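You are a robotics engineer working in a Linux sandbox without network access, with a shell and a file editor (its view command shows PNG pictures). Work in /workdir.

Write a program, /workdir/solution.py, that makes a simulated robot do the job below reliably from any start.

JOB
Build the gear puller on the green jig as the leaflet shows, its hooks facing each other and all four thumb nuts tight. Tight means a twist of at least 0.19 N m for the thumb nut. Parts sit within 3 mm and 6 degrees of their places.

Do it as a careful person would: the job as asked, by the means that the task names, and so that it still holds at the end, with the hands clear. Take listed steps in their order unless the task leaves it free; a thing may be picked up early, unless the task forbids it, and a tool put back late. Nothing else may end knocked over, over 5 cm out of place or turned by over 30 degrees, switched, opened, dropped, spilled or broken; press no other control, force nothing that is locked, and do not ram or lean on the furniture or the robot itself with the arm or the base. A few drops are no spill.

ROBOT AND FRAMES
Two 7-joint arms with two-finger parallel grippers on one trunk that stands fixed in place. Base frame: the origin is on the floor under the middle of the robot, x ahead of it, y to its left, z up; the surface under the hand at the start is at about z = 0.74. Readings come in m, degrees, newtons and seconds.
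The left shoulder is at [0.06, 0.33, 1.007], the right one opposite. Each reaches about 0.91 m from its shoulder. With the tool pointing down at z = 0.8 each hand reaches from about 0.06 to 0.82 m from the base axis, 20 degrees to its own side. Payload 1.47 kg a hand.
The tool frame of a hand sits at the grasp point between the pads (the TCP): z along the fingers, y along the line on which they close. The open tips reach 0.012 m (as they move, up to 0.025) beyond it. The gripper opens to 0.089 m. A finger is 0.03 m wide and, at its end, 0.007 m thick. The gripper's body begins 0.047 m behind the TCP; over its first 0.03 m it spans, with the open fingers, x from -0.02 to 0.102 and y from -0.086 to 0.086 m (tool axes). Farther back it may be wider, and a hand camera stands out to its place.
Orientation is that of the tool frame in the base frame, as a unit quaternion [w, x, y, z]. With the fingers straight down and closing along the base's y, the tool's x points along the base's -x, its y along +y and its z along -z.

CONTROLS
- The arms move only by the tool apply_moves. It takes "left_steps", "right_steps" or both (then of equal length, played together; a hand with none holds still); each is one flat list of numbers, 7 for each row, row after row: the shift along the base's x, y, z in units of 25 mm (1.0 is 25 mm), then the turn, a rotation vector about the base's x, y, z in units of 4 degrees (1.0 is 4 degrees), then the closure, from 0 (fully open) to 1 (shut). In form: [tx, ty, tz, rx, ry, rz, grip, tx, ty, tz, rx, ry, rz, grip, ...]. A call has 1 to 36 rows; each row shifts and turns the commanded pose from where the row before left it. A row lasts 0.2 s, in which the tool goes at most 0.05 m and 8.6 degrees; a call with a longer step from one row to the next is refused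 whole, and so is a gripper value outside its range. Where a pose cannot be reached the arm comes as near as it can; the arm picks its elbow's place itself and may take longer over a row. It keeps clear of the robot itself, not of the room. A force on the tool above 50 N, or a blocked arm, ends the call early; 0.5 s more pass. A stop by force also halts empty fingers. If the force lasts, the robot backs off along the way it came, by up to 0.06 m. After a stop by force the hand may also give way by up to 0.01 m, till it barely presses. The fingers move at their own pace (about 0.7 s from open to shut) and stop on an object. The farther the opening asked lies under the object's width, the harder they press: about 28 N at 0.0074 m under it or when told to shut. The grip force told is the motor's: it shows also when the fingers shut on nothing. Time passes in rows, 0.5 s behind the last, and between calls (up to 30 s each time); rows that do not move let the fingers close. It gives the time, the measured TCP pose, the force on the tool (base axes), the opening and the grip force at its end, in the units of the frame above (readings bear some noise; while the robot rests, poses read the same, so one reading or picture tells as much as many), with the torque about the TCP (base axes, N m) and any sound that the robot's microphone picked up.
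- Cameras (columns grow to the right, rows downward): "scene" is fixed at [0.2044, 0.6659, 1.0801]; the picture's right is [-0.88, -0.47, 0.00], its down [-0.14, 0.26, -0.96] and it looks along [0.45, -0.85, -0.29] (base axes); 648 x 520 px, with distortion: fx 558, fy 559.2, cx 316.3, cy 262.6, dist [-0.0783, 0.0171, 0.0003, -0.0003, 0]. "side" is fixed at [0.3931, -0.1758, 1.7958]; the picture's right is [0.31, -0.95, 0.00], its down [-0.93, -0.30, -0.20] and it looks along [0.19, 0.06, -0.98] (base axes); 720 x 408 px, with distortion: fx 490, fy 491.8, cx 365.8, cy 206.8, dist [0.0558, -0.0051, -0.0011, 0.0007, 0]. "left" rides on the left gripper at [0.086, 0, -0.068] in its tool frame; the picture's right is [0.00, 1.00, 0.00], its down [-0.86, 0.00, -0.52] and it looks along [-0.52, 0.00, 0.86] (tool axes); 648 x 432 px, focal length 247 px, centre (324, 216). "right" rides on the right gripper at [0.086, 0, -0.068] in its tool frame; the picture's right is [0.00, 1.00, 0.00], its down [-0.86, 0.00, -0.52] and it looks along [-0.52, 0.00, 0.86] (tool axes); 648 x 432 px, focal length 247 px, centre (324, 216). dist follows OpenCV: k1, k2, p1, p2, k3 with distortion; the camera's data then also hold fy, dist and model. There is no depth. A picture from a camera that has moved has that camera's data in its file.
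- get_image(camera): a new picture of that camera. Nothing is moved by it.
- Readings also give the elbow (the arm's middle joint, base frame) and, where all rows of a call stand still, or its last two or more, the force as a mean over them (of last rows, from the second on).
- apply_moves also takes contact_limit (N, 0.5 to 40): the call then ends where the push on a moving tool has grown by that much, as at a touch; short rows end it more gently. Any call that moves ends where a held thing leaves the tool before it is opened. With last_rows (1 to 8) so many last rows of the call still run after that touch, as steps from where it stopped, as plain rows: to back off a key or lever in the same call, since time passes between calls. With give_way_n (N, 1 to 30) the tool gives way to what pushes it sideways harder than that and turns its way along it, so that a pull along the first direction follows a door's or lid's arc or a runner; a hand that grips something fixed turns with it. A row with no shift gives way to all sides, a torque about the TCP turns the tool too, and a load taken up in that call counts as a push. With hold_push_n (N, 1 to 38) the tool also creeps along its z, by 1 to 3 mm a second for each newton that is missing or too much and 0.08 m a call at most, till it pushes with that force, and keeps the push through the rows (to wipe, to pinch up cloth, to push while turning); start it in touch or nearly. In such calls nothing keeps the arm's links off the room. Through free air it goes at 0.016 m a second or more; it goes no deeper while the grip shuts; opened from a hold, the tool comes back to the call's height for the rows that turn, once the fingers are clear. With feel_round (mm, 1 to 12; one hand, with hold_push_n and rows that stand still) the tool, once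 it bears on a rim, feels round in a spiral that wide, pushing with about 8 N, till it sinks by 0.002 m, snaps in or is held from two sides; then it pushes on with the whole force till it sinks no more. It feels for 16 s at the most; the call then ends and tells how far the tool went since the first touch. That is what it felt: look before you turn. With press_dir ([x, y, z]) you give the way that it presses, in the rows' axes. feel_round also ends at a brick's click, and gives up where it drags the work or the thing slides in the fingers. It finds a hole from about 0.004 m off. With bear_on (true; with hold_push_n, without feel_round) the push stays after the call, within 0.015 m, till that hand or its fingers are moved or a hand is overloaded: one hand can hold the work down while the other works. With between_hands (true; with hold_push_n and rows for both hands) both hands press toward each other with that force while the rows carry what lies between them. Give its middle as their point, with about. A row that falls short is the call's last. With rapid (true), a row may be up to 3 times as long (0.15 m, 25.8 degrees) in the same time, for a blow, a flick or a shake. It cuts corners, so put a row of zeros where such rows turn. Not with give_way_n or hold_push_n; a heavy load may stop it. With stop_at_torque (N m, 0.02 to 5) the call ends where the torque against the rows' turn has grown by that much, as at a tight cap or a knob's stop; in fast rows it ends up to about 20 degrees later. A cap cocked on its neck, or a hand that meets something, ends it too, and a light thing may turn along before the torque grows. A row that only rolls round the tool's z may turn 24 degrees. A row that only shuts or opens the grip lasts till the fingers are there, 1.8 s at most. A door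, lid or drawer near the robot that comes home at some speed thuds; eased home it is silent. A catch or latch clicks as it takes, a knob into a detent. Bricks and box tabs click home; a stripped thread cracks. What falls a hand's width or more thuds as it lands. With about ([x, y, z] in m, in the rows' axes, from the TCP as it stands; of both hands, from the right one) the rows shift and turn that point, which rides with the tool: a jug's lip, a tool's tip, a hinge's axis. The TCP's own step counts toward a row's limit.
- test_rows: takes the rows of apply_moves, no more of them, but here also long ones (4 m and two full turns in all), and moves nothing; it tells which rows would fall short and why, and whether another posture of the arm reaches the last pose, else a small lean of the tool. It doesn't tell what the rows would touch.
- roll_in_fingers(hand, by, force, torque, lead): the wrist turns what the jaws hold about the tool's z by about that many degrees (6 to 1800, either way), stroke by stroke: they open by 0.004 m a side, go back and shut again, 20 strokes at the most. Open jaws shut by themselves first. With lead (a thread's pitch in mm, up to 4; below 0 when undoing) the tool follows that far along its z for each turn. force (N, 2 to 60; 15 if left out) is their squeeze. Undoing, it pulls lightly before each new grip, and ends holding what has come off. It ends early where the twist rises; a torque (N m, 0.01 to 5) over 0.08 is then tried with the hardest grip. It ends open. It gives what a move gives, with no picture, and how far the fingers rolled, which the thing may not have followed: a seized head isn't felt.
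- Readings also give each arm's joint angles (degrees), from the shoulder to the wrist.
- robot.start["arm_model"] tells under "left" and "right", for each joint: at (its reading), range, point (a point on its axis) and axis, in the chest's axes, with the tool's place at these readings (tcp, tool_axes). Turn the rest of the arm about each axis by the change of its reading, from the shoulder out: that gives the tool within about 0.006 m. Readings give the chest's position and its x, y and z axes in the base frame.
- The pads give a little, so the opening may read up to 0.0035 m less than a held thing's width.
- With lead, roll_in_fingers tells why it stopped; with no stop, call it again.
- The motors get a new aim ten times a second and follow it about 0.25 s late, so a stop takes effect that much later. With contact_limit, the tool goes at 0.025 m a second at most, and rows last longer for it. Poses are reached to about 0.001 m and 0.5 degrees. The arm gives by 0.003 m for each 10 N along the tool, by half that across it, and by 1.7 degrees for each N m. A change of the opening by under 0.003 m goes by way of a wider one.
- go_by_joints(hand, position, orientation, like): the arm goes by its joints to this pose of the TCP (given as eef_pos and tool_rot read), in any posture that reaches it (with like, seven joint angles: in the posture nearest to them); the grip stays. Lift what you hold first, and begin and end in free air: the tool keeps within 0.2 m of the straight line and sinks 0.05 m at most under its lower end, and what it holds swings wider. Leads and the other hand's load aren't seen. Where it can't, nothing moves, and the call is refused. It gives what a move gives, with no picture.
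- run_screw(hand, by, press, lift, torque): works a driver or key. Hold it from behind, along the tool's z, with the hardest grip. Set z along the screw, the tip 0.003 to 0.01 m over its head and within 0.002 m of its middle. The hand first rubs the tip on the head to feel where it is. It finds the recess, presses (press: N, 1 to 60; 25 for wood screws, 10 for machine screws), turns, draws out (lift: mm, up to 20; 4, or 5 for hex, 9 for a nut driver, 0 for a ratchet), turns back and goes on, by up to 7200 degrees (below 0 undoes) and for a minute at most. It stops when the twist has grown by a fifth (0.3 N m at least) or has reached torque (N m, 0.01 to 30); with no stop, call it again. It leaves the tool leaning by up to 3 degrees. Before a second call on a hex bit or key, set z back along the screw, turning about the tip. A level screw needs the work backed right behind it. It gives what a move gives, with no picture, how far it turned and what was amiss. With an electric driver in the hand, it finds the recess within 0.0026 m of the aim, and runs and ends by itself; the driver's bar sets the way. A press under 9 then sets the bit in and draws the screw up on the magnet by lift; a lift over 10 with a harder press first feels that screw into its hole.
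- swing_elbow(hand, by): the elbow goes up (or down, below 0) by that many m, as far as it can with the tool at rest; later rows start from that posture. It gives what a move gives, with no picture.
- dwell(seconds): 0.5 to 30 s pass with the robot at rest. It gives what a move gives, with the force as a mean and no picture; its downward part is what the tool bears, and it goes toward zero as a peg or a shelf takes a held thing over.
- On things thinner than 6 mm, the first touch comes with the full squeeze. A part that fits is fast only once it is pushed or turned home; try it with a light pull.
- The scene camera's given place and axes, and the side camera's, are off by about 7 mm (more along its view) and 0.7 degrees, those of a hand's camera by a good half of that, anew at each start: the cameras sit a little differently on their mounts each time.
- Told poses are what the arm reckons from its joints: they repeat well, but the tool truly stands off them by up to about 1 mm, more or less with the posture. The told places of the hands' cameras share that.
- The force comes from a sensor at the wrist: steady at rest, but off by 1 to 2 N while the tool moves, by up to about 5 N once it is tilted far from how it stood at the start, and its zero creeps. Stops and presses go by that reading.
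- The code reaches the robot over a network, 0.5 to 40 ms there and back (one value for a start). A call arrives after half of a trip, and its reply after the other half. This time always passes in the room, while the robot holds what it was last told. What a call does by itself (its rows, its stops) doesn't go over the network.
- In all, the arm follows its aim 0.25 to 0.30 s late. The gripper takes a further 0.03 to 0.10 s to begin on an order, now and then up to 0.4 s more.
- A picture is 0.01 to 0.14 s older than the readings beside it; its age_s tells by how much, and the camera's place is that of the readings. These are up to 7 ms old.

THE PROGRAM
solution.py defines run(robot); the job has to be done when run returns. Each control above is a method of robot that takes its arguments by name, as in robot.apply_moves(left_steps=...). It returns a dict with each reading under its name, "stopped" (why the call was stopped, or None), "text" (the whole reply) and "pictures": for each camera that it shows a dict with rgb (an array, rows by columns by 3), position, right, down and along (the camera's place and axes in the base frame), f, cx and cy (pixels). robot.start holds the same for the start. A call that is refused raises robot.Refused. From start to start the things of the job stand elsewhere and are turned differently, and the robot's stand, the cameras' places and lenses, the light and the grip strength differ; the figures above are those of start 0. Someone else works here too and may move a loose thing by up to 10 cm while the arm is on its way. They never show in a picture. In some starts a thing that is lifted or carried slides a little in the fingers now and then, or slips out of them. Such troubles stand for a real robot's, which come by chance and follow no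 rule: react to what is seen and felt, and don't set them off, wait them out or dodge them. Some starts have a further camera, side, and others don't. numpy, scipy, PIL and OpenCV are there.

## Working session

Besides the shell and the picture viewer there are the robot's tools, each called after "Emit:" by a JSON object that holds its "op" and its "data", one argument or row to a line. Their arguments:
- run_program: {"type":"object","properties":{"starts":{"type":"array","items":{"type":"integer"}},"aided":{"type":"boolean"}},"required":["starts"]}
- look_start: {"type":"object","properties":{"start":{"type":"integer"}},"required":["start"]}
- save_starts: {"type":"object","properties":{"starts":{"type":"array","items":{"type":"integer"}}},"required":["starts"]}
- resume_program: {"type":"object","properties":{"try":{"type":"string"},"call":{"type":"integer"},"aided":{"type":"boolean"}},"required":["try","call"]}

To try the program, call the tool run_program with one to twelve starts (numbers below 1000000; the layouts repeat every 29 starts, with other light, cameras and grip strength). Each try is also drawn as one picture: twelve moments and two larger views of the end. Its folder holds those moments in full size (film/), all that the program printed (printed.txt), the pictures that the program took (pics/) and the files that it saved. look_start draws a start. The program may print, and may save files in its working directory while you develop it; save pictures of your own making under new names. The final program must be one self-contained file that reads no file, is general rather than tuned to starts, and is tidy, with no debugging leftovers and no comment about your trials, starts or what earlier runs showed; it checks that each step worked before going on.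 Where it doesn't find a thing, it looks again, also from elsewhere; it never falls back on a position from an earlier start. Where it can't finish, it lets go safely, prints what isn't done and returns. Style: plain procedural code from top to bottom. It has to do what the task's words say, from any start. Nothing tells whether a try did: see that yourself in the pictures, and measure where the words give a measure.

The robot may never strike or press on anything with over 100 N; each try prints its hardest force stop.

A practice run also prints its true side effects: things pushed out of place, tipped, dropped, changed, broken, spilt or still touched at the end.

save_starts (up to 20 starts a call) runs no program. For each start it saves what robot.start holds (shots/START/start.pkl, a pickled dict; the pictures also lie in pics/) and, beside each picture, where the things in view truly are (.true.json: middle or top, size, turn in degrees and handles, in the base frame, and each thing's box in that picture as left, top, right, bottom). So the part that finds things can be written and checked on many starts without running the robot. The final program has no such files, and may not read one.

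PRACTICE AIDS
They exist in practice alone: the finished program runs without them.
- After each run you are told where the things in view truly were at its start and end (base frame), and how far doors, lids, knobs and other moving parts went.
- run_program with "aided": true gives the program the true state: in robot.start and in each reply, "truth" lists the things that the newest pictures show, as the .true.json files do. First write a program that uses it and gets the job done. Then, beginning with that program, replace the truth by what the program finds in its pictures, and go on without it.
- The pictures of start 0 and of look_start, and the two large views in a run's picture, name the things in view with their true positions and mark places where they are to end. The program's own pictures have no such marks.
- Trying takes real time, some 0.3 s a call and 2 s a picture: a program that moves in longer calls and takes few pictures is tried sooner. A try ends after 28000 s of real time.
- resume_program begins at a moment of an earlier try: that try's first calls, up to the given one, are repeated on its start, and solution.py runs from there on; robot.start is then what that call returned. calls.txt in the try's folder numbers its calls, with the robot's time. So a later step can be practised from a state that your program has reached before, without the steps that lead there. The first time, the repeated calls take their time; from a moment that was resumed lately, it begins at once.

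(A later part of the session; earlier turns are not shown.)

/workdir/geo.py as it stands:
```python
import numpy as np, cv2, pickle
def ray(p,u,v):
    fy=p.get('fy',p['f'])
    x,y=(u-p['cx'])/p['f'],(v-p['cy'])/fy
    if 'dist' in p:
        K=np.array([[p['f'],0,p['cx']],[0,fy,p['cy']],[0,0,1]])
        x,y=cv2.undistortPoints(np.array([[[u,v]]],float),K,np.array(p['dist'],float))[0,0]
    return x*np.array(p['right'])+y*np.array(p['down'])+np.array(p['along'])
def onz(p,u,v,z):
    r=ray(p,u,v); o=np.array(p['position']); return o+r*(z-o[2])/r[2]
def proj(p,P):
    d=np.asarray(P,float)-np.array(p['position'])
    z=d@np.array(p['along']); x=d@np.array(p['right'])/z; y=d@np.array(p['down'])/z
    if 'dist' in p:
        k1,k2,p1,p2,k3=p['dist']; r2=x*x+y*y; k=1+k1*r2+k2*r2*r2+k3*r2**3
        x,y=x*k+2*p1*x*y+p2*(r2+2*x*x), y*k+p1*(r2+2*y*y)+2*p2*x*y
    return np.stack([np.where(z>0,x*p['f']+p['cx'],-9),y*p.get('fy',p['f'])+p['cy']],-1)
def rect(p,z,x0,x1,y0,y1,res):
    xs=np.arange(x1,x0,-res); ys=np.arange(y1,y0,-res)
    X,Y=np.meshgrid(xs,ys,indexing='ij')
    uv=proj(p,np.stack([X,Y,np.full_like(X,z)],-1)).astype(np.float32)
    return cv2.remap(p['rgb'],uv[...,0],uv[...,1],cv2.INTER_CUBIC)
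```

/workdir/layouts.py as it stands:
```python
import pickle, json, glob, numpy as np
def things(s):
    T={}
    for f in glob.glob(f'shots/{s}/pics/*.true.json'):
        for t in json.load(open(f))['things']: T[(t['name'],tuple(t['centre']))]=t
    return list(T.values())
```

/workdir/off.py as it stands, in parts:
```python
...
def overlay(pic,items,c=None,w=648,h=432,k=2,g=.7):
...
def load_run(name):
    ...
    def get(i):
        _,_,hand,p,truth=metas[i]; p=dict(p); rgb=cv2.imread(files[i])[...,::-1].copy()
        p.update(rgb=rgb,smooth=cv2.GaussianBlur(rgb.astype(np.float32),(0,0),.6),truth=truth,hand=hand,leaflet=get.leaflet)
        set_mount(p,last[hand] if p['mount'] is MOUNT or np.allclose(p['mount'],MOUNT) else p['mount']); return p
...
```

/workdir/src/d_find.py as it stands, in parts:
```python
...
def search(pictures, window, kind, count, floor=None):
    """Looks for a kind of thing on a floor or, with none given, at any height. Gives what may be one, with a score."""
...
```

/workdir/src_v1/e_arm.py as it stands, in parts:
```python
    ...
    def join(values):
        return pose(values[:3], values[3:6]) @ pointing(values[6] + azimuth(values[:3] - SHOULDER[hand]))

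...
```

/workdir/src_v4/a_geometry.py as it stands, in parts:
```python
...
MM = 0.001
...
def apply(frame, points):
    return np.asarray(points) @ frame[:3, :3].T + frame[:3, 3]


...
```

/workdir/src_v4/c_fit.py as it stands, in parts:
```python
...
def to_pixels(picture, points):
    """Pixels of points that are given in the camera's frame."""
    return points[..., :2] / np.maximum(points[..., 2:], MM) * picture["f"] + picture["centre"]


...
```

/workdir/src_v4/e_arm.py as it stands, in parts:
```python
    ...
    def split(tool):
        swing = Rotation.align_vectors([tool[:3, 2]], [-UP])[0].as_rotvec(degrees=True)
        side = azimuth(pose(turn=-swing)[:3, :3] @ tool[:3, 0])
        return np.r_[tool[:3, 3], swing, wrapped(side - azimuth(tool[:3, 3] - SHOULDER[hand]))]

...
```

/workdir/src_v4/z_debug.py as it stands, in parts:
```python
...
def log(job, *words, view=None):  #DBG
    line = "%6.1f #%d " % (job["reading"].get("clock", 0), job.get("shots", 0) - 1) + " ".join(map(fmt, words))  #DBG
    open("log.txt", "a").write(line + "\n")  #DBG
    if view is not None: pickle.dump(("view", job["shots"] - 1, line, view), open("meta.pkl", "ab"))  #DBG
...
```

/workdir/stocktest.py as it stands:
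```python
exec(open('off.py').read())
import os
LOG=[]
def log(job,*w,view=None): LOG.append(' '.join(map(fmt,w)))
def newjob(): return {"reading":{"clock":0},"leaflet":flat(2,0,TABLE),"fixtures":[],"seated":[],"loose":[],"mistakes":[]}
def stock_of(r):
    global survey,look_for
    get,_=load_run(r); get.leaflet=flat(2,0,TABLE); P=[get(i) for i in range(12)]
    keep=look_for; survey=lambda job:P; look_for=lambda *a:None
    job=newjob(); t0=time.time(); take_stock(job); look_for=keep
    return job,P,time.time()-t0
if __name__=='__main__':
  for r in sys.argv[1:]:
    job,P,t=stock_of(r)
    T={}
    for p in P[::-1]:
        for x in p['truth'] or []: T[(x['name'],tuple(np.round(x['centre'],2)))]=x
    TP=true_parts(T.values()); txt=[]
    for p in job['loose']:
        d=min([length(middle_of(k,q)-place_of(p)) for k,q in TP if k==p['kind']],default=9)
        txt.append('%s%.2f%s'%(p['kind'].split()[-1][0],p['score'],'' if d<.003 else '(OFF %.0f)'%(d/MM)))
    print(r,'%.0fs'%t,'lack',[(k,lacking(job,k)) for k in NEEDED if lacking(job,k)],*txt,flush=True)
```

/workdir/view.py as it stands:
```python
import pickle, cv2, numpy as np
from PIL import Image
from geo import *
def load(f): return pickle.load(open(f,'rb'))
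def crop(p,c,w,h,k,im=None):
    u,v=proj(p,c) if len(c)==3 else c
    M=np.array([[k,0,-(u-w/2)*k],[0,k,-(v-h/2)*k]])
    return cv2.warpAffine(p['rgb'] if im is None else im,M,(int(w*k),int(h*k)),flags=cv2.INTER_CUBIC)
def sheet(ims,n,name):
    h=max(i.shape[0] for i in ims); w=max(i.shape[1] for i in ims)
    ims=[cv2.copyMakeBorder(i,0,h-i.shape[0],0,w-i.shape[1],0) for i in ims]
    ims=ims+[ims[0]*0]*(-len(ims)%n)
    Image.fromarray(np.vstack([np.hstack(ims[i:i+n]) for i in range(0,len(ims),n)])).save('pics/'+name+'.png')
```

```bash
cd /workdir && for s in 0 6; do echo "=== $s"; grep -v '    \. ' runs/017_start$s/log.txt | grep -v '   not ' | sed 's/ t-\?0.0,-\?0.0//g' | grep -E 'FORCED|LOST|found|NO PLAN|LOOK|MISSED|FELT|PUT DOWN' | awk '$1>100' | tail -42 | cut -c1-150; done; cat off.py
```

```text
=== 0
 313.6 #38 LOOK NEAR ['yoke'] [0.39 -0.05]
 332.7 #41 found yoke 0.767 (379.9 -59.7 740.0 y154.6)
 354.7 #42 FORCED DROP yoke 19 26 (600.6 -148.5 817.7 y22.3)
 356.0 #42 LOST yoke
 359.0 #42 LOOK NEAR ['yoke'] [0.60 -0.15]
 375.8 #45 found yoke 0.69 (581.8 -136.1 752.0 y36.0)
 391.1 #46 FORCED DROP yoke 2 10 (597.5 -139.1 830.0 y28.2)
 392.4 #46 LOST yoke
 395.4 #46 LOOK NEAR ['yoke'] [0.60 -0.14]
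 409.9 #49 found yoke 0.676 (580.8 -137.7 752.0 y36.8)
 470.5 #54 FELT ['clock: 470.5', "right joints allow a turn about the tool's z of: [190.0, -240.0]", 'the right tool went since the first touch: [-0.0
 489.5 #56 FORCED DROP right leg 6 16 (648.8 -352.6 837.8 y8.0 t-0.1,0.1)
 490.4 #56 LOST right leg
 493.4 #56 LOOK NEAR ['leg'] [0.65 -0.35]
 502.8 #59 found right leg 0.698 (736.1 -383.7 740.0 y14.5)
 588.1 #66 PUT DOWN strap (596.1 -5.0 740.0 y150.0) (596.5 -5.3 766.4 y-30.0)
 640.5 #70 FORCED DROP nut 4 13 (565.6 -260.7 828.3 y7.2 t0.1,-0.1)
 641.7 #70 LOST nut
 644.7 #70 LOOK NEAR ['nut'] [0.57 -0.26]
 660.6 #73 found nut 0.707 (539.8 -322.8 740.0 y-0.4)
 676.0 #74 FORCED DROP nut 8 13 (626.6 -156.8 827.4 y13.9)
 677.1 #74 LOST nut
 680.3 #74 LOOK NEAR ['nut'] [0.63 -0.16]
 695.4 #77 LOOK NEAR ['nut'] [0.63 -0.16]
 717.1 #81 found upturned nut 0.545 (497.9 -3.1 755.0 y0.1)
 724.3 #82 LOOK NEAR ['nut'] [0.50 -0.00]
 740.4 #85 LOOK NEAR ['nut'] [0.50 -0.00]
 763.9 #89 LOOK ALL OVER ['nut'] None
 832.8 #101 LOOK ALL OVER ['nut'] None
1044.7 #132 NO PLAN
1044.7 #132 LOOK ALL OVER ['nut'] None
1104.3 #144 LOOK ALL OVER ['nut'] None
1216.2 #166 NO PLAN
1216.2 #166 LOOK ALL OVER ['nut'] None
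1304.4 #178 LOOK ALL OVER ['nut'] None
1422.2 #200 found lying nut 0.493 (646.9 -216.6 779.9 y0.5 t-17.2,0.2)
1422.2 #200 NO PLAN
1422.2 #200 LOOK NEAR ['nut'] [0.64 -0.22]
1466.7 #203 LOOK NEAR ['nut'] [0.64 -0.22]
1490.3 #207 LOOK ALL OVER ['nut'] None
1556.3 #219 LOOK ALL OVER ['nut'] None
1669.9 #241 NO PLAN
=== 6
 804.7 #99 PUT DOWN strap (625.0 45.0 740.0 y60.0) (622.0 46.7 762.1 y-30.0 t-20.6,11.7)
 887.4 #106 FORCED DROP nut 5 16 (676.2 -343.9 829.0 y-4.0)
 888.6 #106 LOST nut
 891.7 #106 LOOK NEAR ['nut'] [0.68 -0.34]
 903.8 #109 found nut 0.685 (676.4 -364.2 736.4 y-0.0 t1.0,1.1)
 917.8 #110 LOST nut
 920.5 #110 LOOK NEAR ['nut'] [0.68 -0.36]
 934.5 #113 found nut 0.717 (674.4 -318.3 740.0 y-0.1)
 970.5 #117 PUT DOWN nut (625.3 -254.8 740.0 y0.0) (621.4 -255.9 769.3 y15.0 t-11.6,-3.1)
 975.2 #117 FORCED DROP nut 12 15 (621.3 -256.2 814.9 y15.2 t-11.6,-3.2)
 976.3 #117 LOST nut
 979.4 #117 LOOK NEAR ['nut'] [0.62 -0.26]
 992.8 #120 found nut 0.689 (616.0 -276.6 736.3 y0.1 t1.7,1.4)
1008.3 #121 PUT DOWN nut (625.3 -254.8 740.0 y0.0) (625.9 -254.5 769.5 y30.0)
1031.3 #123 FORCED DROP upturned nut 7 18 (544.3 -151.6 875.7 y5.2 t0.1,-41.2)
1032.2 #123 LOST nut
1035.3 #123 LOOK NEAR ['nut'] [0.54 -0.15]
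1053.5 #126 found nut 0.664 (575.5 -92.2 748.3 y-0.0 t-1.2,-1.7)
1073.1 #127 PUT DOWN nut (625.3 -254.8 740.0 y-30.0) (624.6 -255.2 769.6 y30.0 t-20.6,-11.7)
1077.0 #127 FORCED DROP nut 10 14 (624.4 -255.5 841.9 y30.0 t-20.5,-11.7)
1078.4 #127 LOST nut
1081.5 #127 LOOK NEAR ['nut'] [0.62 -0.26]
1093.2 #130 LOOK NEAR ['nut'] [0.62 -0.26]
1115.6 #134 LOOK ALL OVER ['nut'] None
1178.9 #146 LOOK ALL OVER ['nut'] None
1294.5 #168 NO PLAN
1294.5 #168 LOOK NEAR ['nut'] [0.58 -0.09]
1342.0 #171 found upturned nut 0.65 (574.5 -91.8 752.0 y-0.4)
1342.0 #171 LOOK NEAR ['nut'] [0.58 -0.09]
1366.1 #175 LOOK ALL OVER ['nut'] None
1432.8 #187 LOOK ALL OVER ['nut'] None
1595.8 #210 PUT DOWN nut (625.3 -254.8 740.0 y180.0) (625.3 -254.8 771.4 y-0.0)
1630.6 #213 NO PLAN
1630.6 #213 LOOK ALL OVER ['nut'] None
1691.7 #225 LOOK ALL OVER ['nut'] None
1803.3 #247 NO PLAN
1803.3 #247 LOOK ALL OVER ['nut'] None
1887.1 #259 LOOK ALL OVER ['nut'] None
1999.3 #281 NO PLAN
1999.3 #281 LOOK ALL OVER ['nut'] None
2086.7 #293 LOOK ALL OVER ['nut'] None
2202.3 #315 NO PLAN
import glob, pickle, time, json, sys
for f in sorted(glob.glob('/workdir/src/*.py')): exec(compile(open(f).read(),f,'exec'))
from view import load, sheet
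from layouts import things
np.set_printoptions(precision=2,suppress=True,linewidth=170)
def oldpic(f):
    p=load(f); eef=np.eye(4); eef[:3,:3]=p['R']; eef[:3,3]=p['tcp']
    return dict(rgb=p['rgb'],smooth=cv2.GaussianBlur(p['rgb'].astype(np.float32),(0,0),0.6),f=247.1,centre=np.array([p['cx'],p['cy']])-.5,tool=eef,opening=p['opening'],truth=p['truth'],hand=p['hand'])
def oldsurvey(s):
    out=[]
    for h in ('left','right'):
        P=[oldpic('runs/005_start%d/sv_%s%d.pkl'%(s,h,i)) for i in range(6)]
        m,f=camera_mount(P)
        for p in P: set_mount(p,m)
        out+=P
    return out
def overlay(pic,items,c=None,w=648,h=432,k=2,g=.7):
    "items: (shape, frame in camera, blockers)"
    u,v=(324,216) if c is None else c
    M=np.array([[k,0,-(u-w/2)*k],[0,k,-(v-h/2)*k]])
    im=cv2.warpAffine((255*(pic['rgb']/255.)**g).astype(np.uint8),M,(int(w*k),int(h*k)),flags=cv2.INTER_CUBIC)
    for shape,frame,bl in items:
        sh=visible_edges(pic,shape,frame,bl)
        for q in to_pixels(pic,apply(frame,shape['points'][sh]))*k+M[:,2]:
            cv2.circle(im,(int(q[0]*16),int(q[1]*16)),14,(255,0,255),-1,cv2.LINE_AA,4)
    return im
NAMES={'puller bolt':'bolt','thumb nut':'nut','link strap':'strap','red puller yoke':'yoke'}
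def true_parts(T):
    out=[]
    for t in T:
        k=NAMES.get(t['name']); x,y,_=t['centre']; z=t['foot_top_z'][0]
        if t['name']=='puller leg':
            hook=1 if t['tilt']<90 else -1
            out.append(('right leg' if hook>0 else 'left leg',flat(x,y,z,t['yaw']+90*hook)@flat(.0437,-.005*hook,0)))
        elif k: out.append((k,flat(x,y,z,t['yaw']+(90 if k=='yoke' else 0))))
    return out
def load_run(name):
    "pictures (list) and views (list of (index, line, items))"
    d='runs/'+name+'/'; files=[f for f in sorted(glob.glob(d+'pics/*.png'),key=lambda f:int(f.split('/')[-1].split('_')[0])) if not f.split('/')[-1].startswith('000')]
    metas,views=[],[]
    with open(d+'meta.pkl','rb') as f:
        while True:
            try: r=pickle.load(f)
            except EOFError: break
            if r[0]=='picture': metas.append(r)
            else: views.append((r[1],r[2],r[3] if isinstance(r[3],list) else [r[3]]))
    last={m[2]:m[3]['mount'] for m in metas}
    def get(i):
        _,_,hand,p,truth=metas[i]; p=dict(p); rgb=cv2.imread(files[i])[...,::-1].copy()
        p.update(rgb=rgb,smooth=cv2.GaussianBlur(rgb.astype(np.float32),(0,0),.6),truth=truth,hand=hand,leaflet=get.leaflet)
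        set_mount(p,last[hand] if p['mount'] is MOUNT or np.allclose(p['mount'],MOUNT) else p['mount']); return p
    get.count=len(metas); get.leaflet=flat(2,0,TABLE)
    for l in open(d+'log.txt'):
        if 'leaflet (' in l:
            w=l.split('leaflet (')[1].split(); get.leaflet=flat(float(w[0])*MM,float(w[1])*MM,TABLE,float(w[3][1:].rstrip(')')))
            w=l.split('(')[1].split(); get.jig=flat(float(w[0])*MM,float(w[1])*MM,JIG_TOP,float(w[3][1:].rstrip(')'))); break
    for h in last:
        if np.allclose(last[h],MOUNT): last[h]=camera_mount([get(i) for i in range(min(12,len(metas))) if metas[i][2]==h])[0]
    return get,views
def tile(p,items,text,size=300,span=None,g=.7):
    fr=[(SHAPES[k],p['view']@T,[p['fingers']]) for k,T in items]
    if fr:
        c=np.vstack([to_pixels(p,apply(f,s['corners'])) for s,f,_ in fr]).clip((0,0),(648,432)); w=span or max(70,(c.max(0)-c.min(0)).max()*1.25); c=(c.max(0)+c.min(0))/2
    else: c=np.array([324,240]); w=span or 260
    im=overlay(p,fr,c,w,w,size/w,g); im=cv2.resize(im,(size,size))
    cv2.putText(im,text,(2,14),0,.5,(0,0,0),3); cv2.putText(im,text,(2,14),0,.5,(255,255,0),1); return im
```

```bash
cd /workdir && cat > crop.py <<'E'
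# crop.py RUN:id:x,y,z ... : crops round a point
exec(open('off.py').read())
ims=[]
for a in sys.argv[1:]:
    r,i,c=a.split(':'); get,_=load_run(r); c=np.array([float(x) for x in c.split(',')])*MM
    for k in i.split('+'):
        p=get(int(k)); u=to_pixels(p,apply(p['view'],c)); im=overlay(p,[],u,200,200,2)
        ims.append(cv2.putText(im,'%s #%s'%(r,k),(2,14),0,.5,(255,0,0),1))
sheet(ims,4,'m')
E
python3 crop.py 017_start24:40+41:650,-30,760 017_start18:29+30:604,-60,760 017_start12:108+114:605,0,770 017_start0:75+76:605,-190,770; cat view.py | grep -n "def sheet" -A8
```

```text
9:def sheet(ims,n,name):
10-    h=max(i.shape[0] for i in ims); w=max(i.shape[1] for i in ims)
11-    ims=[cv2.copyMakeBorder(i,0,h-i.shape[0],0,w-i.shape[1],0) for i in ims]
12-    ims=ims+[ims[0]*0]*(-len(ims)%n)
13-    Image.fromarray(np.vstack([np.hstack(ims[i:i+n]) for i in range(0,len(ims),n)])).save('pics/'+name+'.png')
```

View /workdir/pics/m.png

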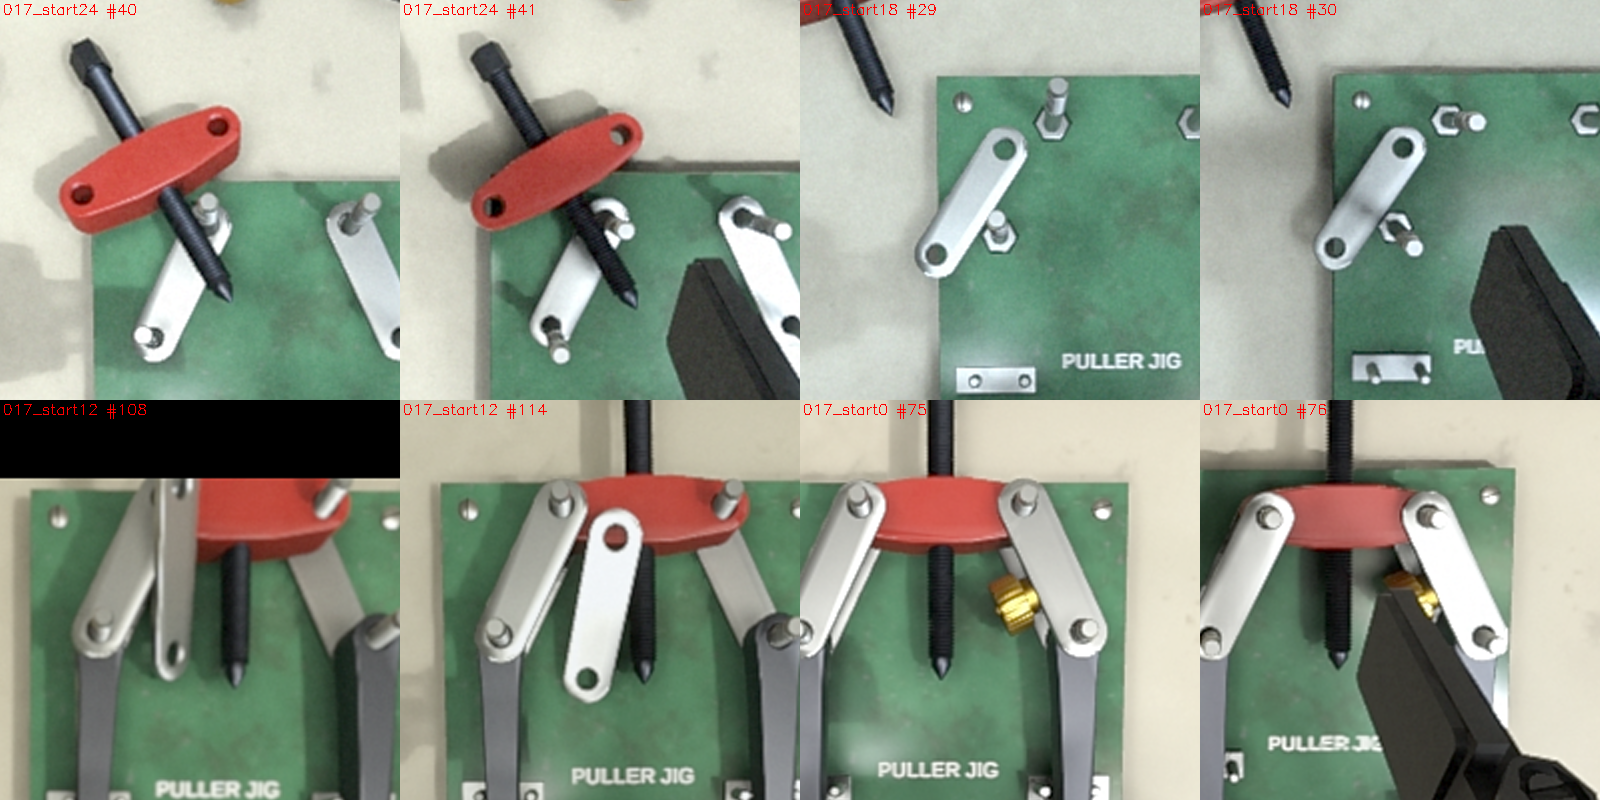

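```bash
cd /workdir
python3 drops.py 017 | sed 's/017_start//; s/ t-\?0.0,-\?0.0//' | cut -c1-130; cat dropsim.py
```

```text
0 89.9 #12 found bolt 0.65 (645.5 -183.5 752.0 y26.5) TRUE [0.645, -0.183, 0.772] tilt 0 yaw 88.0
0 276.4 #34 found yoke 0.715 (847.9 151.5 740.0 y-105.5) TRUE [0.848, 0.154, 0.748] tilt 0 yaw 165.0
0 310.6 #38 found yoke 0.767 (379.9 -59.7 740.0 y154.6) TRUE [0.381, -0.06, 0.748] tilt 0 yaw 65.0
0 356.0 #42 found yoke 0.69 (581.8 -136.1 752.0 y36.0) TRUE [0.581, -0.136, 0.761] tilt 3 yaw -54.0
0 392.4 #46 found yoke 0.676 (580.8 -137.7 752.0 y36.8) TRUE [0.58, -0.138, 0.761] tilt 3 yaw -53.0
0 490.4 #56 found right leg 0.698 (736.1 -383.7 740.0 y14.5) TRUE [0.693, -0.39, 0.748] tilt 0 yaw -76.0
0 641.7 #70 found nut 0.707 (539.8 -322.8 740.0 y-0.4) TRUE [0.54, -0.322, 0.748] tilt 0 yaw 71.0
0 677.1 #74 found upturned nut 0.545 (497.9 -3.1 755.0 y0.1) TRUE [0.497, -0.002, 0.748] tilt 0 yaw -75.0
1 152.6 #18 found lying bolt 0.546 (438.5 171.4 740.0 y41.1) TRUE [0.438, 0.172, 0.745] tilt 95 yaw 123.0
1 215.9 #23 found bolt 0.756 (513.1 10.7 752.0 y17.2) TRUE [0.513, 0.012, 0.772] tilt 0 yaw 77.0
1 250.4 #27 found lying bolt 0.531 (592.5 58.8 751.3 y78.5 t10.8,-7.7) TRUE [0.593, 0.059, 0.756] tilt 89 yaw -8.0
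1 286.5 #31 found lying bolt 0.534 (565.4 157.9 743.2 y115.4 t45.6,21.0) TRUE [0.569, 0.161, 0.745] tilt 95 yaw -144.0
1 360.6 #39 found bolt 0.631 (581.3 164.5 740.0 y56.5) TRUE [0.58, 0.166, 0.76] tilt 0 yaw -121.0
1 426.2 #47 found lying bolt 0.502 (590.8 58.5 750.9 y88.7 t6.0,-5.7) TRUE [0.59, 0.059, 0.756] tilt 89 yaw 178.0
1 741.2 #75 found hook-up leg 0.502 (714.2 -70.2 743.9 y-57.6 t7.7,-18.9) TRUE [0.694, -0.038, 0.759] tilt 86 yaw -71.0
12 106.2 #15 found bolt 0.611 (666.5 195.2 740.0 y24.2) TRUE [0.666, 0.196, 0.76] tilt 0 yaw -39.0
12 361.3 #44 found hook-up leg 0.57 (684.1 -212.8 740.3 y-175.6 t-22.9,5.2) TRUE [0.723, -0.209, 0.75] tilt 90 yaw 1.0
12 431.4 #52 found hook-up leg 0.605 (604.4 122.6 741.5 y-44.6 t5.8,-6.2) TRUE [0.574, 0.154, 0.75] tilt 90 yaw -45.0
12 549.1 #59 found left leg 0.548 (599.2 6.3 752.0 y24.3) TRUE [0.561, -0.016, 0.76] tilt 180 yaw 114.0
12 644.4 #67 found left leg 0.647 (621.2 193.9 740.0 y29.3) TRUE [0.585, 0.169, 0.748] tilt 180 yaw 119.0
12 697.0 #71 found hook-up leg 0.507 (520.1 69.9 764.9 y178.5 t18.1,6.4) TRUE [0.547, 0.037, 0.764] tilt 180 yaw 88.0
12 998.1 #104 found strap 0.49 (613.5 12.7 772.1 y5.4 t-18.7,-34.7) TRUE [0.613, 0.012, 0.773] tilt 43 yaw 5.0
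18 82.7 #12 found bolt 0.673 (467.5 2.6 740.0 y35.5) TRUE [0.467, 0.003, 0.76] tilt 0 yaw -84.0
18 257.4 #28 found strap 0.752 (604.2 -46.4 752.0 y146.0) TRUE [0.604, -0.046, 0.754] tilt 0 yaw -34.0
19 83.0 #12 found lying bolt 0.608 (591.5 85.1 740.0 y-177.6) TRUE [0.592, 0.085, 0.745] tilt 95 yaw 92.0
19 145.3 #17 found lying bolt 0.532 (687.7 13.8 740.0 y29.7) TRUE [0.687, 0.013, 0.745] tilt 95 yaw -52.0
19 204.3 #22 found lying bolt 0.576 (453.3 -3.8 740.0 y16.7) TRUE [0.453, -0.004, 0.745] tilt 95 yaw 115.0
19 245.0 #26 found lying bolt 0.539 (382.7 50.5 740.0 y-44.4) TRUE [0.382, 0.051, 0.745] tilt 95 yaw 38.0
19 350.8 #32 found bolt 0.719 (607.1 -18.3 752.0 y25.4) TRUE [0.607, -0.018, 0.772] tilt 0 yaw 85.0
19 559.9 #54 found yoke 0.614 (641.1 -15.8 755.0 y-0.1) TRUE [0.639, -0.015, 0.764] tilt 0 yaw -90.0
19 621.1 #61 found left leg 0.581 (608.4 5.2 752.0 y-3.6) TRUE [0.565, 0.004, 0.76] tilt 180 yaw 87.0
19 708.8 #68 found right leg 0.682 (687.2 -111.9 740.0 y27.5) TRUE [0.646, -0.127, 0.748] tilt 0 yaw -62.0
19 884.0 #87 found lying nut 0.597 (691.4 -201.1 740.0 y107.0) TRUE [0.691, -0.202, 0.752] tilt 90 yaw 18.0
2 110.1 #15 found bolt 0.588 (549.0 44.7 740.0 y35.2) TRUE [0.549, 0.045, 0.76] tilt 0 yaw -141.0
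2 141.1 #19 found lying bolt 0.606 (521.1 37.3 740.0 y-162.5) TRUE [0.521, 0.038, 0.745] tilt 95 yaw -65.0
2 179.7 #23 found lying bolt 0.527 (523.1 40.0 740.0 y122.2) TRUE [0.523, 0.04, 0.745] tilt 95 yaw 40.0
21 129.2 #18 found lying bolt 0.593 (562.8 102.7 740.0 y-103.8) TRUE [0.563, 0.102, 0.745] tilt 95 yaw -22.0
21 170.2 #22 found lying bolt 0.54 (572.1 143.9 740.0 y-39.1) TRUE [0.572, 0.143, 0.745] tilt 95 yaw 43.0
21 231.9 #27 found lying bolt 0.567 (592.1 117.7 740.0 y-28.8) TRUE [0.592, 0.117, 0.745] tilt 95 yaw 53.0
21 475.9 #49 found left leg 0.684 (706.0 -175.8 740.0 y37.0) TRUE [0.674, -0.205, 0.748] tilt 180 yaw 127.0
21 548.0 #56 found right leg 0.696 (550.7 174.1 740.0 y-69.2) TRUE [0.54, 0.216, 0.748] tilt 0 yaw -159.0
21 605.8 #60 found right leg 0.668 (561.8 149.8 740.0 y-69.5) TRUE [0.551, 0.192, 0.748] tilt 0 yaw -159.0
21 686.8 #67 found strap 0.663 (671.3 214.8 752.8 y93.3 t0.9,-19.4) TRUE [0.672, 0.213, 0.754] tilt 20 yaw -87.0
23 213.4 #25 found strap 0.612 (541.2 187.2 748.2 y136.6 t-1.7,13.0) TRUE [0.541, 0.187, 0.749] tilt 15 yaw -43.0
23 251.9 #29 found strap 0.631 (414.7 99.0 740.0 y131.1) TRUE [0.415, 0.099, 0.742] tilt 0 yaw -49.0
23 313.6 #36 found strap 0.623 (536.1 262.0 755.0 y89.9) TRUE [0.536, 0.262, 0.757] tilt 0 yaw -90.0
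23 349.6 #40 found strap 0.65 (563.4 211.5 744.1 y140.5 t-2.2,-7.6) TRUE [0.563, 0.211, 0.745] tilt 7 yaw -40.0
23 551.1 #61 found strap 0.631 (395.5 85.8 740.0 y148.0) TRUE [0.396, 0.085, 0.742] tilt 0 yaw -31.0
23 679.4 #77 found nut 0.843 (460.2 5.2 740.0 y0.0) TRUE [0.46, 0.005, 0.748] tilt 0 yaw -135.0
23 738.8 #84 found nut 0.782 (590.0 29.4 783.7 y-0.1 t-0.1,-1.0) TRUE [0.59, 0.029, 0.791] tilt 0 yaw 154.0
24 109.4 #15 found lying bolt 0.507 (617.3 -131.8 752.0 y-95.2) TRUE [0.617, -0.132, 0.757] tilt 95 yaw -14.0
24 197.7 #23 found bolt 0.548 (573.3 77.2 740.0 y24.8) TRUE [0.574, 0.076, 0.76] tilt 0 yaw -94.0
24 371.1 #39 found yoke 0.674 (660.8 -9.8 752.1 y29.8 t12.4,0.1) TRUE [0.661, -0.01, 0.76] tilt 13 yaw -61.0
27 129.2 #18 found bolt 0.718 (627.4 58.7 752.0 y23.3) TRUE [0.627, 0.059, 0.772] tilt 0 yaw -38.0
27 214.0 #25 found bolt 0.701 (614.2 -30.4 752.0 y56.1) TRUE [0.615, -0.03, 0.772] tilt 0 yaw 58.0
27 258.1 #29 found lying bolt 0.626 (579.5 -87.4 740.0 y-82.5) TRUE [0.58, -0.087, 0.745] tilt 95 yaw -173.0
27 324.0 #34 found bolt 0.762 (568.5 -13.1 752.0 y-17.6) TRUE [0.569, -0.013, 0.772] tilt 0 yaw -18.0
27 405.1 #41 found strap 0.634 (656.6 337.4 755.0 y93.2) TRUE [0.657, 0.337, 0.757] tilt 0 yaw -87.0
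27 519.4 #54 found left leg 0.658 (770.4 -79.7 740.0 y21.3) TRUE [0.732, -0.1, 0.748] tilt 180 yaw 111.0
27 557.3 #58 found hook-down leg 0.641 (781.6 -82.2 740.0 y34.5) TRUE [0.746, -0.107, 0.75] tilt 90 yaw 34.0
6 107.6 #15 found lying bolt 0.501 (583.3 -246.8 740.0 y-61.4) TRUE [0.583, -0.246, 0.745] tilt 95 yaw 29.0
6 146.2 #19 found lying bolt 0.582 (540.0 -362.5 740.0 y74.3) TRUE [0.54, -0.362, 0.745] tilt 95 yaw -8.0
6 527.5 #74 found strap 0.609 (578.2 58.5 740.0 y110.6) TRUE [0.579, 0.059, 0.742] tilt 0 yaw -69.0
6 729.3 #92 found strap 0.616 (625.0 19.4 740.0 y84.2) TRUE [0.626, 0.02, 0.742] tilt 180 yaw -96.0
6 888.6 #106 found nut 0.685 (676.4 -364.2 736.4 y-0.0 t1.0,1.1) TRUE [0.676, -0.364, 0.747] tilt 180 yaw 113.0
6 917.8 #110 found nut 0.717 (674.4 -318.3 740.0 y-0.1) TRUE [0.674, -0.318, 0.748] tilt 0 yaw -108.0
6 976.3 #117 found nut 0.689 (616.0 -276.6 736.3 y0.1 t1.7,1.4) TRUE [0.616, -0.276, 0.747] tilt 180 yaw 88.0
6 1032.2 #123 found nut 0.664 (575.5 -92.2 748.3 y-0.0 t-1.2,-1.7) TRUE [0.574, -0.091, 0.759] tilt 180 yaw 128.0
6 1078.4 #127 found upturned nut 0.65 (574.5 -91.8 752.0 y-0.4) TRUE [0.574, -0.091, 0.759] tilt 180 yaw 128.0
8 237.1 #27 found strap 0.595 (746.5 188.4 755.0 y95.6) TRUE [0.746, 0.187, 0.757] tilt 0 yaw -84.0
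8 270.1 #31 found strap 0.595 (747.2 188.3 755.0 y95.6) TRUE [0.747, 0.187, 0.757] tilt 0 yaw -85.0
8 305.1 #35 found strap 0.667 (722.4 130.5 748.7 y97.3 t-0.2,-11.8) TRUE [0.722, 0.129, 0.75] tilt 12 yaw -83.0
8 388.2 #43 found yoke 0.759 (699.1 52.0 740.0 y-10.9) TRUE [0.697, 0.051, 0.748] tilt 0 yaw -101.0
8 448.3 #50 found left leg 0.665 (692.9 -193.6 740.0 y-17.2) TRUE [0.651, -0.185, 0.748] tilt 180 yaw 73.0
8 693.5 #75 found nut 0.772 (542.0 -341.1 740.0 y-0.2) TRUE [0.543, -0.341, 0.748] tilt 0 yaw -147.0
8 750.7 #82 found upturned nut 0.577 (548.5 22.5 747.7 y0.6 t-0.1,45.0) TRUE [0.549, 0.028, 0.754] tilt 135 yaw -175.0
# random landings of a part during its step: can it be planned?
exec(open('plansim.py').read().split("if __name__")[0])
rng=np.random.default_rng(int(sys.argv[1])); fam=sys.argv[2]; N=int(sys.argv[3])
import copy
bad=0
for n in range(N):
    s=int(rng.integers(29)); job=fake(s); job['mistakes']=[]; steps=leaflet_steps()
    idx=[i for i,st in enumerate(steps) if family(st['kind'])==fam]; i=idx[-1] if fam!='strap' else idx[-1]
    # seat everything before
    for st in steps[:i]:
        c=[p for p in job['loose'] if p['kind']==st['kind']]; p=min(c,key=lambda p:length(place_of(p)-job['jig']['pose'][:3,3])); forget(job,p)
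        job['seated'].append({'kind':st['kind'],'pose':job['jig']['pose']@st['seat']})
    p=[p for p in job['loose'] if p['kind']==steps[i]['kind']][0]; forget(job,p)
    a=place_of(p); b=(job['jig']['pose']@steps[i]['seat'])[:3,3]
    for _ in range(200):
        m=a+(b-a)*rng.uniform(0,1)+rng.normal(0,.03,3); K=[k for k in LIES if family(k)==fam]; kind=K[rng.integers(len(K))]
        th={'kind':kind,'pose':flat(m[0],m[1],TABLE,rng.uniform(0,360))@pose(-middle_of(kind,pose())*[1,1,0])}
        P=points_of(th); P=P[P[:,2]>TABLE+1*MM]
        if depths(P,everything(job)).max()<-0.5*MM and (apply(inverse(job['leaflet']),P)[:,0]<0).all(): break
    job['loose'].append(th); gap=-max(depths(P+[0,0,0],[t]).max() if False else -cdist(P[:,:2],points_of(t)[:,:2]).min() for t in everything(job) if t is not th)
    out=sim(s,job,True,(i,1))[0]
    if 'NO' in out or 'END' in out: bad+=1; print(s,kind,'gap %.0f'%(gap/MM),out[:150],flush=True)
print(fam,bad,'of',N)
```

```bash
cd /workdir && grep '   not ' runs/017_start0/log.txt | awk '$1>680 && $1<900' | sort -u -k5 | cut -c1-120 | head -20; echo; grep '   not ' runs/017_start6/log.txt | awk '$1>1080' | sort -u -k5| cut -c1-120 | head -20; cat droptest.py; cat plansim.py; cat fallsim.py
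```

```text
 695.4 #77    not lying nut 0.457 (606.1 -197.6 754.0 y-63.8 t-8.3,8.8) True
 695.4 #77    not upturned nut 0.545 (497.9 -3.1 755.0 y0.1 t0.0,0.0) True

1342.0 #171    not lying nut 0.422 (676.9 -131.1 756.3 y5.1 t-17.8,-7.9) True
2086.7 #293    not lying nut 0.426 (820.3 -499.3 778.4 y-141.7 t5.3,3.2) False
1691.7 #225    not lying nut 0.429 (820.6 -498.9 778.3 y-141.9 t6.0,2.3) False
1887.1 #259    not lying nut 0.461 (820.0 -498.7 778.7 y-141.5 t6.2,2.6) False
2202.3 #315    not lying nut 0.467 (836.9 -526.1 740.0 y-136.0 t0.0,0.0) True
1887.1 #259    not lying nut 0.472 (622.9 193.6 740.0 y89.7 t-1.0,-18.3) True
1366.1 #175    not lying nut 0.472 (648.7 -113.0 783.4 y-89.8 t-0.1,7.5) False
exec(open('stocktest.py').read().split("if __name__")[0])
import re
def cols(P,t):
    out=[]
    for picture in best_views(P,place_of(t)):
        pixels = to_pixels(picture, apply(picture["view"] @ t['pose'], LOOKS[t['kind']]["skin"] * MM)).astype(np.float32)[None]
        colours = cv2.remap(picture["smooth"], pixels, None, cv2.INTER_LINEAR, borderMode=cv2.BORDER_REPLICATE)[0]
        out.append('%.2f/%.2f/%.2f'%tuple((np.median(colours, axis=0) + 3) / (np.median(picture["smooth"][:200:8, ::8], axis=(0, 1)) + 3)))
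    return ' '.join(out)
for r in sys.argv[1:]:
    L=open('runs/%s/log.txt'%r).read().split('\n')
    if not any(' LOST ' in l for l in L): continue
    job0,_,_=stock_of(r); get,_=load_run(r)
    for i,l in enumerate(L):
        if ' LOST ' not in l: continue
        fam=l.split()[-1]; n=int(l.split()[1][1:]); P=[get(k) for k in range(n+1,min(n+4,get.count))]
        done=sum(' seated ' in x for x in L[:i]); steps=leaflet_steps()
        job=dict(job0); job['reading']={'clock':200}; job['mistakes']=[]
        job['seated']=[]; T={}
        # true state: newest truth per place
        TT=[t for p in P for t in p['truth'] or []]; U=[]
        for t in TT:
            if not any(u['name']==t['name'] and length(np.array(u['centre'])-t['centre'])<.004 for u in U): U.append(t)
        for st in steps:
            at=job['jig']['pose']@st['seat']
            if any(u['name'].endswith(family(st['kind'])) and length(np.array(u['centre'])-middle_of(st['kind'],at))<.007 for u in U): job['seated'].append({'kind':st['kind'],'pose':at})
        job['loose']=[p for p in job0['loose'] if any(u['name'].endswith(family(p['kind'])) and length(np.array(u['centre'])-place_of(p))<.007 for u in U)]
        known=job['seated']+job['loose']
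        miss=[u for u in U if u['name'].endswith(fam) and not any(family(k['kind'])==fam and length(np.array(u['centre'])-place_of(k))<.007 for k in known)]
        w=next((x for x in L[i:] if 'LOOK NEAR' in x),None); near=np.mean([inverse(p['view'])[:2,3] for p in P],0)
        near=np.array(miss[0]['centre'][:2])+[.03,-.03] if miss else near
        t0=time.time(); kinds=[k for k in LIES if family(k)==fam]
        things=[t for k in kinds for t in search(P,work_place(job,near),k,12)]; dt=time.time()-t0
        print(r,l.split()[0],'#%d'%n,fam,'%.0fs'%dt,'TRUE',[(u['centre'],u['tilt']) for u in miss])
        for t in sorted(things,key=lambda t:-t['score']):
            ok=is_plausible(job,t); d=min([length(np.array(u['centre'])-place_of(t)) for u in miss],default=9)
            if ok and t['score']>.39 or d<.006: print('     ',t['kind'],'%.2f'%t['score'],ok,'d%.1f'%(d/MM),show(t['pose']),cols(P,t))
        sys.stdout.flush()
exec(open('off.py').read())
def log(*a,**k): pass
JIGS=pickle.load(open('jigs.pkl','rb'))
def fake(s):
    T=things(s); jig=flat(*JIGS[s],JIG_TOP)
    job={'aim':{h:parking(h) for h in HANDS},'jig':{'kind':'jig','pose':jig},'seated':[],'leaflet':flat(jig[0,3]+.245,jig[1,3],TABLE),'loose':[{'kind':k,'pose':p} for k,p in true_parts(T)]}
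    for t in T:
        if t['name']=='leaflet' and abs(t['centre'][1]-jig[1,3])<.2:
            job['leaflet']=flat(*t['centre'][:2],TABLE,t['yaw']+90)@flat(-.053,0,0); job['real']=1
    for f in sorted(glob.glob('runs/*_start*/log.txt')):
        if int(f.split('start')[1].split('/')[0])%29==s:
            for l in open(f):
                if 'leaflet (' in l:
                    w=l.split('leaflet (')[1].split(); job['leaflet']=flat(float(w[0])*MM,float(w[1])*MM,TABLE,float(w[3][1:].rstrip(')')))@flat(0,{0:-.0174,2:.005,21:.004,23:.004,25:.004,6:.013,8:-.0056}.get(s,0)*('runs/01'+'0' in f),0); job['real']=1; break
    st=np.array([p['pose'][:3,3] for p in job['loose'] if p['kind']=='strap'])
    job['fixtures']=[{'kind':'rest','pose':flat(*st.mean(0)[:2],TABLE,azimuth(np.linalg.svd(st-st.mean(0))[2][0]))}]
    return job
def tl(T): return '%d'%round(np.degrees(np.arccos(-T[2,2])))
def sim(s,job,quiet=False,only=None):
    out=[]; t0=time.time(); steps=leaflet_steps(); job.setdefault('mistakes',[])
    if only is not None: steps=steps[only[0]:]; 
    n=0
    while steps:
        n+=1
        if only is not None and n>only[1]: break
        kind=steps[0]['kind']; txt=kind.split()[-1][0]
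        for _ in range(8):
            plan=next((p for p in plans_for(job,steps) if p['cost']<np.inf),None)
            if not plan:
                txt+='NOPLAN'
                for p in job['loose']:
                    if family(p['kind'])==family(kind):
                        m=place_of(p); txt+='[%s d%.3f az%.0f leaf%s]'%(show(p['pose']),min(length((m-SHOULDER[h])[:2]) for h in HANDS),azimuth(m-SHOULDER['left' if m[1]>0 else 'right']),fmt(apply(inverse(job['leaflet']),m)[:2]))
                break
            part=plan['part']; g=plan['grasp']; step=plan['step']; forget(job,part); want=step['kind']
            if family(want)!=family(kind): txt+='(CLEAR %s)'%part['kind']
            txt+='%s%s/%d'%(plan['hand'][0].upper(),tl(g['tool'])+('w' if g['width']>.07 else '')+('l%d'%(g['low']*1000) if kind=='strap' and g['width']>.07 else ''),plan['cost'])
            job['aim']={h:parking(h) for h in HANDS}; job['aim'][plan['hand']]=part['pose']@g['tool']
            hold=dict(part=part,hand=plan['hand'],width=g['width'],held=inverse(g['tool']))
            if plan['direct'] and part['kind'].startswith('lying'):
                turn_over(job,hold,want,g); txt+='T'
            elif plan['direct'] and part['kind']!=want:
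                held=hold['held']@flat(0,0,0,g['side']*(want=='nut'))@LIES[part['kind']]@inverse(LIES[want]); A,B=meeting(hold['hand'],held,want); h=OTHER_HAND[hold['hand']]
                hold.update(hand=h,width=TAKING_OVER[family(want)][0]['width'],held=inverse(B)@A@held); part['kind']=want; job['aim'][h]=B; txt+='H'
            elif plan['direct']:
                part['pose']=best_seating(relief(job),plan['hand'],want,job['jig']['pose']@step['seat'],hold['held'],g['width'])[1]
                if kind=='nut': txt+='s%d'%stroke_for(job,hold,part['pose'])['angle']
                job['seated'].append(part); break
            place,_=plan_put_down(job,hold,step); txt+='>'
            if place is part['pose']: txt+='NOSPOT'; break
            part['pose']=place; part['moves']=part.get('moves',0)+1; job['loose'].append(part)
        else: txt+='ENDLESS'
        out.append(txt); steps.pop(0)
    if not quiet: print(s,'*' if 'real' in job else '','%.0fs'%(time.time()-t0),*out,flush=True)
    return out
if __name__=='__main__':
    for s in map(int,sys.argv[1:]): sim(s,fake(s))
exec(open('plansim.py').read().split("if __name__")[0])
rng=np.random.default_rng(int(sys.argv[1]))
for s in map(int,sys.argv[2:]):
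    job=fake(s)
    for fam in ('leg','nut','bolt'):
        P=[p for p in job['loose'] if family(p['kind'])==fam]; p=P[rng.integers(len(P))]
        K=[k for k in LIES if family(k)==fam and k!=p['kind']]; m=place_of(p); p['kind']=K[rng.integers(len(K))]
        c=SHAPES[p['kind']]['corners']; p['pose']=flat(m[0],m[1],TABLE,rng.uniform(0,360))@pose(-(c.max(0)+c.min(0))/2*[1,1,0]); print(p['kind'],end='; ')
    sim(s,job)
```

```bash
cd /workdir && cat > natdrops.py <<'E'
import glob,re,sys,numpy as np
for f in sorted(glob.glob('runs/01[457]_*/log.txt')+glob.glob('runs/01[89]_*/log.txt')+glob.glob('runs/02*/log.txt')):
    L=open(f).read().split('\n'); j=next((l for l in L if 'leaflet (' in l),None)
    if not j: continue
    J=np.array([float(x) for x in j.split('(')[1].split()[:2]])
    for i,l in enumerate(L):
        if ' LOST ' in l and not any('FORCED' in x for x in L[i-6:i]):
            nx=next((x for x in L[i:] if ' found ' in x),'')
            m=re.search(r'\(([-\d.]+) ([-\d.]+) ([-\d.]+)',nx); p=np.array([float(x) for x in m.groups()]) if m else np.zeros(3)
            d=p[:2]-J; print(f[5:-8],l.split()[0],l.split()[-1],' '.join(nx.split()[3:5]),'rel %.0f %.0f z%.0f'%(*d,p[2]),'ON JIG' if abs(d).max()<100 else '')
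E
python3 natdrops.py
```

```text
014_start13 106.8 bolt lying bolt rel -7 252 z740 
014_start13 346.6 strap strap 0.72 rel -157 -4 z740 
014_start13 379.1 strap strap 0.699 rel -103 -26 z740 
014_start13 472.2 yoke yoke 0.741 rel 42 145 z740 
014_start15 317.9 leg right leg rel 131 63 z740 
014_start2 85.2 bolt lying bolt rel -21 124 z740 
014_start2 150.7 bolt lying bolt rel -29 103 z740 
014_start2 499.9 strap strap 0.64 rel 81 280 z755 
014_start2 537.8 strap strap 0.583 rel 60 213 z740 
014_start25 1332.8 nut  rel -675 65 z0 
014_start26 132.9 bolt lying bolt rel -29 77 z752 ON JIG
014_start26 376.7 strap strap 0.72 rel 71 56 z752 ON JIG
014_start28 364.2 strap strap 0.56 rel 32 254 z740 
014_start4 244.2 strap strap 0.647 rel 39 42 z752 ON JIG
014_start4 432.2 strap strap 0.643 rel 2 282 z755 
014_start4 469.7 strap strap 0.626 rel 45 196 z740 
014_start6 201.2 strap strap 0.615 rel 19 218 z740 
014_start6 272.0 strap strap 0.622 rel -172 47 z740 
014_start6 465.4 strap strap 0.607 rel 19 158 z740 
014_start7 571.0 nut nut 0.735 rel -50 -142 z740 
015_start28 222.4 strap strap 0.583 rel -114 225 z740 
015_start7 82.2 bolt lying bolt rel -109 365 z740 
015_start7 190.9 bolt bolt 0.711 rel 159 289 z740 
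015_start7 299.4 strap strap 0.716 rel 47 104 z740 
015_start7 842.2 nut nut 0.824 rel -0 -138 z740 
015_start9 817.4 nut lying nut rel -2 -160 z740 
017_start0 276.4 yoke yoke 0.715 rel 272 317 z740 
017_start12 998.1 strap strap 0.49 rel 38 28 z772 ON JIG
017_start19 350.8 bolt bolt 0.719 rel 32 -3 z752 ON JIG
017_start19 884.0 nut lying nut rel 116 -186 z740 
017_start2 141.1 bolt lying bolt rel -54 102 z740 
017_start2 179.7 bolt lying bolt rel -52 105 z740 
017_start6 729.3 strap strap 0.616 rel -0 134 z740 
017_start6 917.8 nut nut 0.717 rel 49 -204 z740 
```

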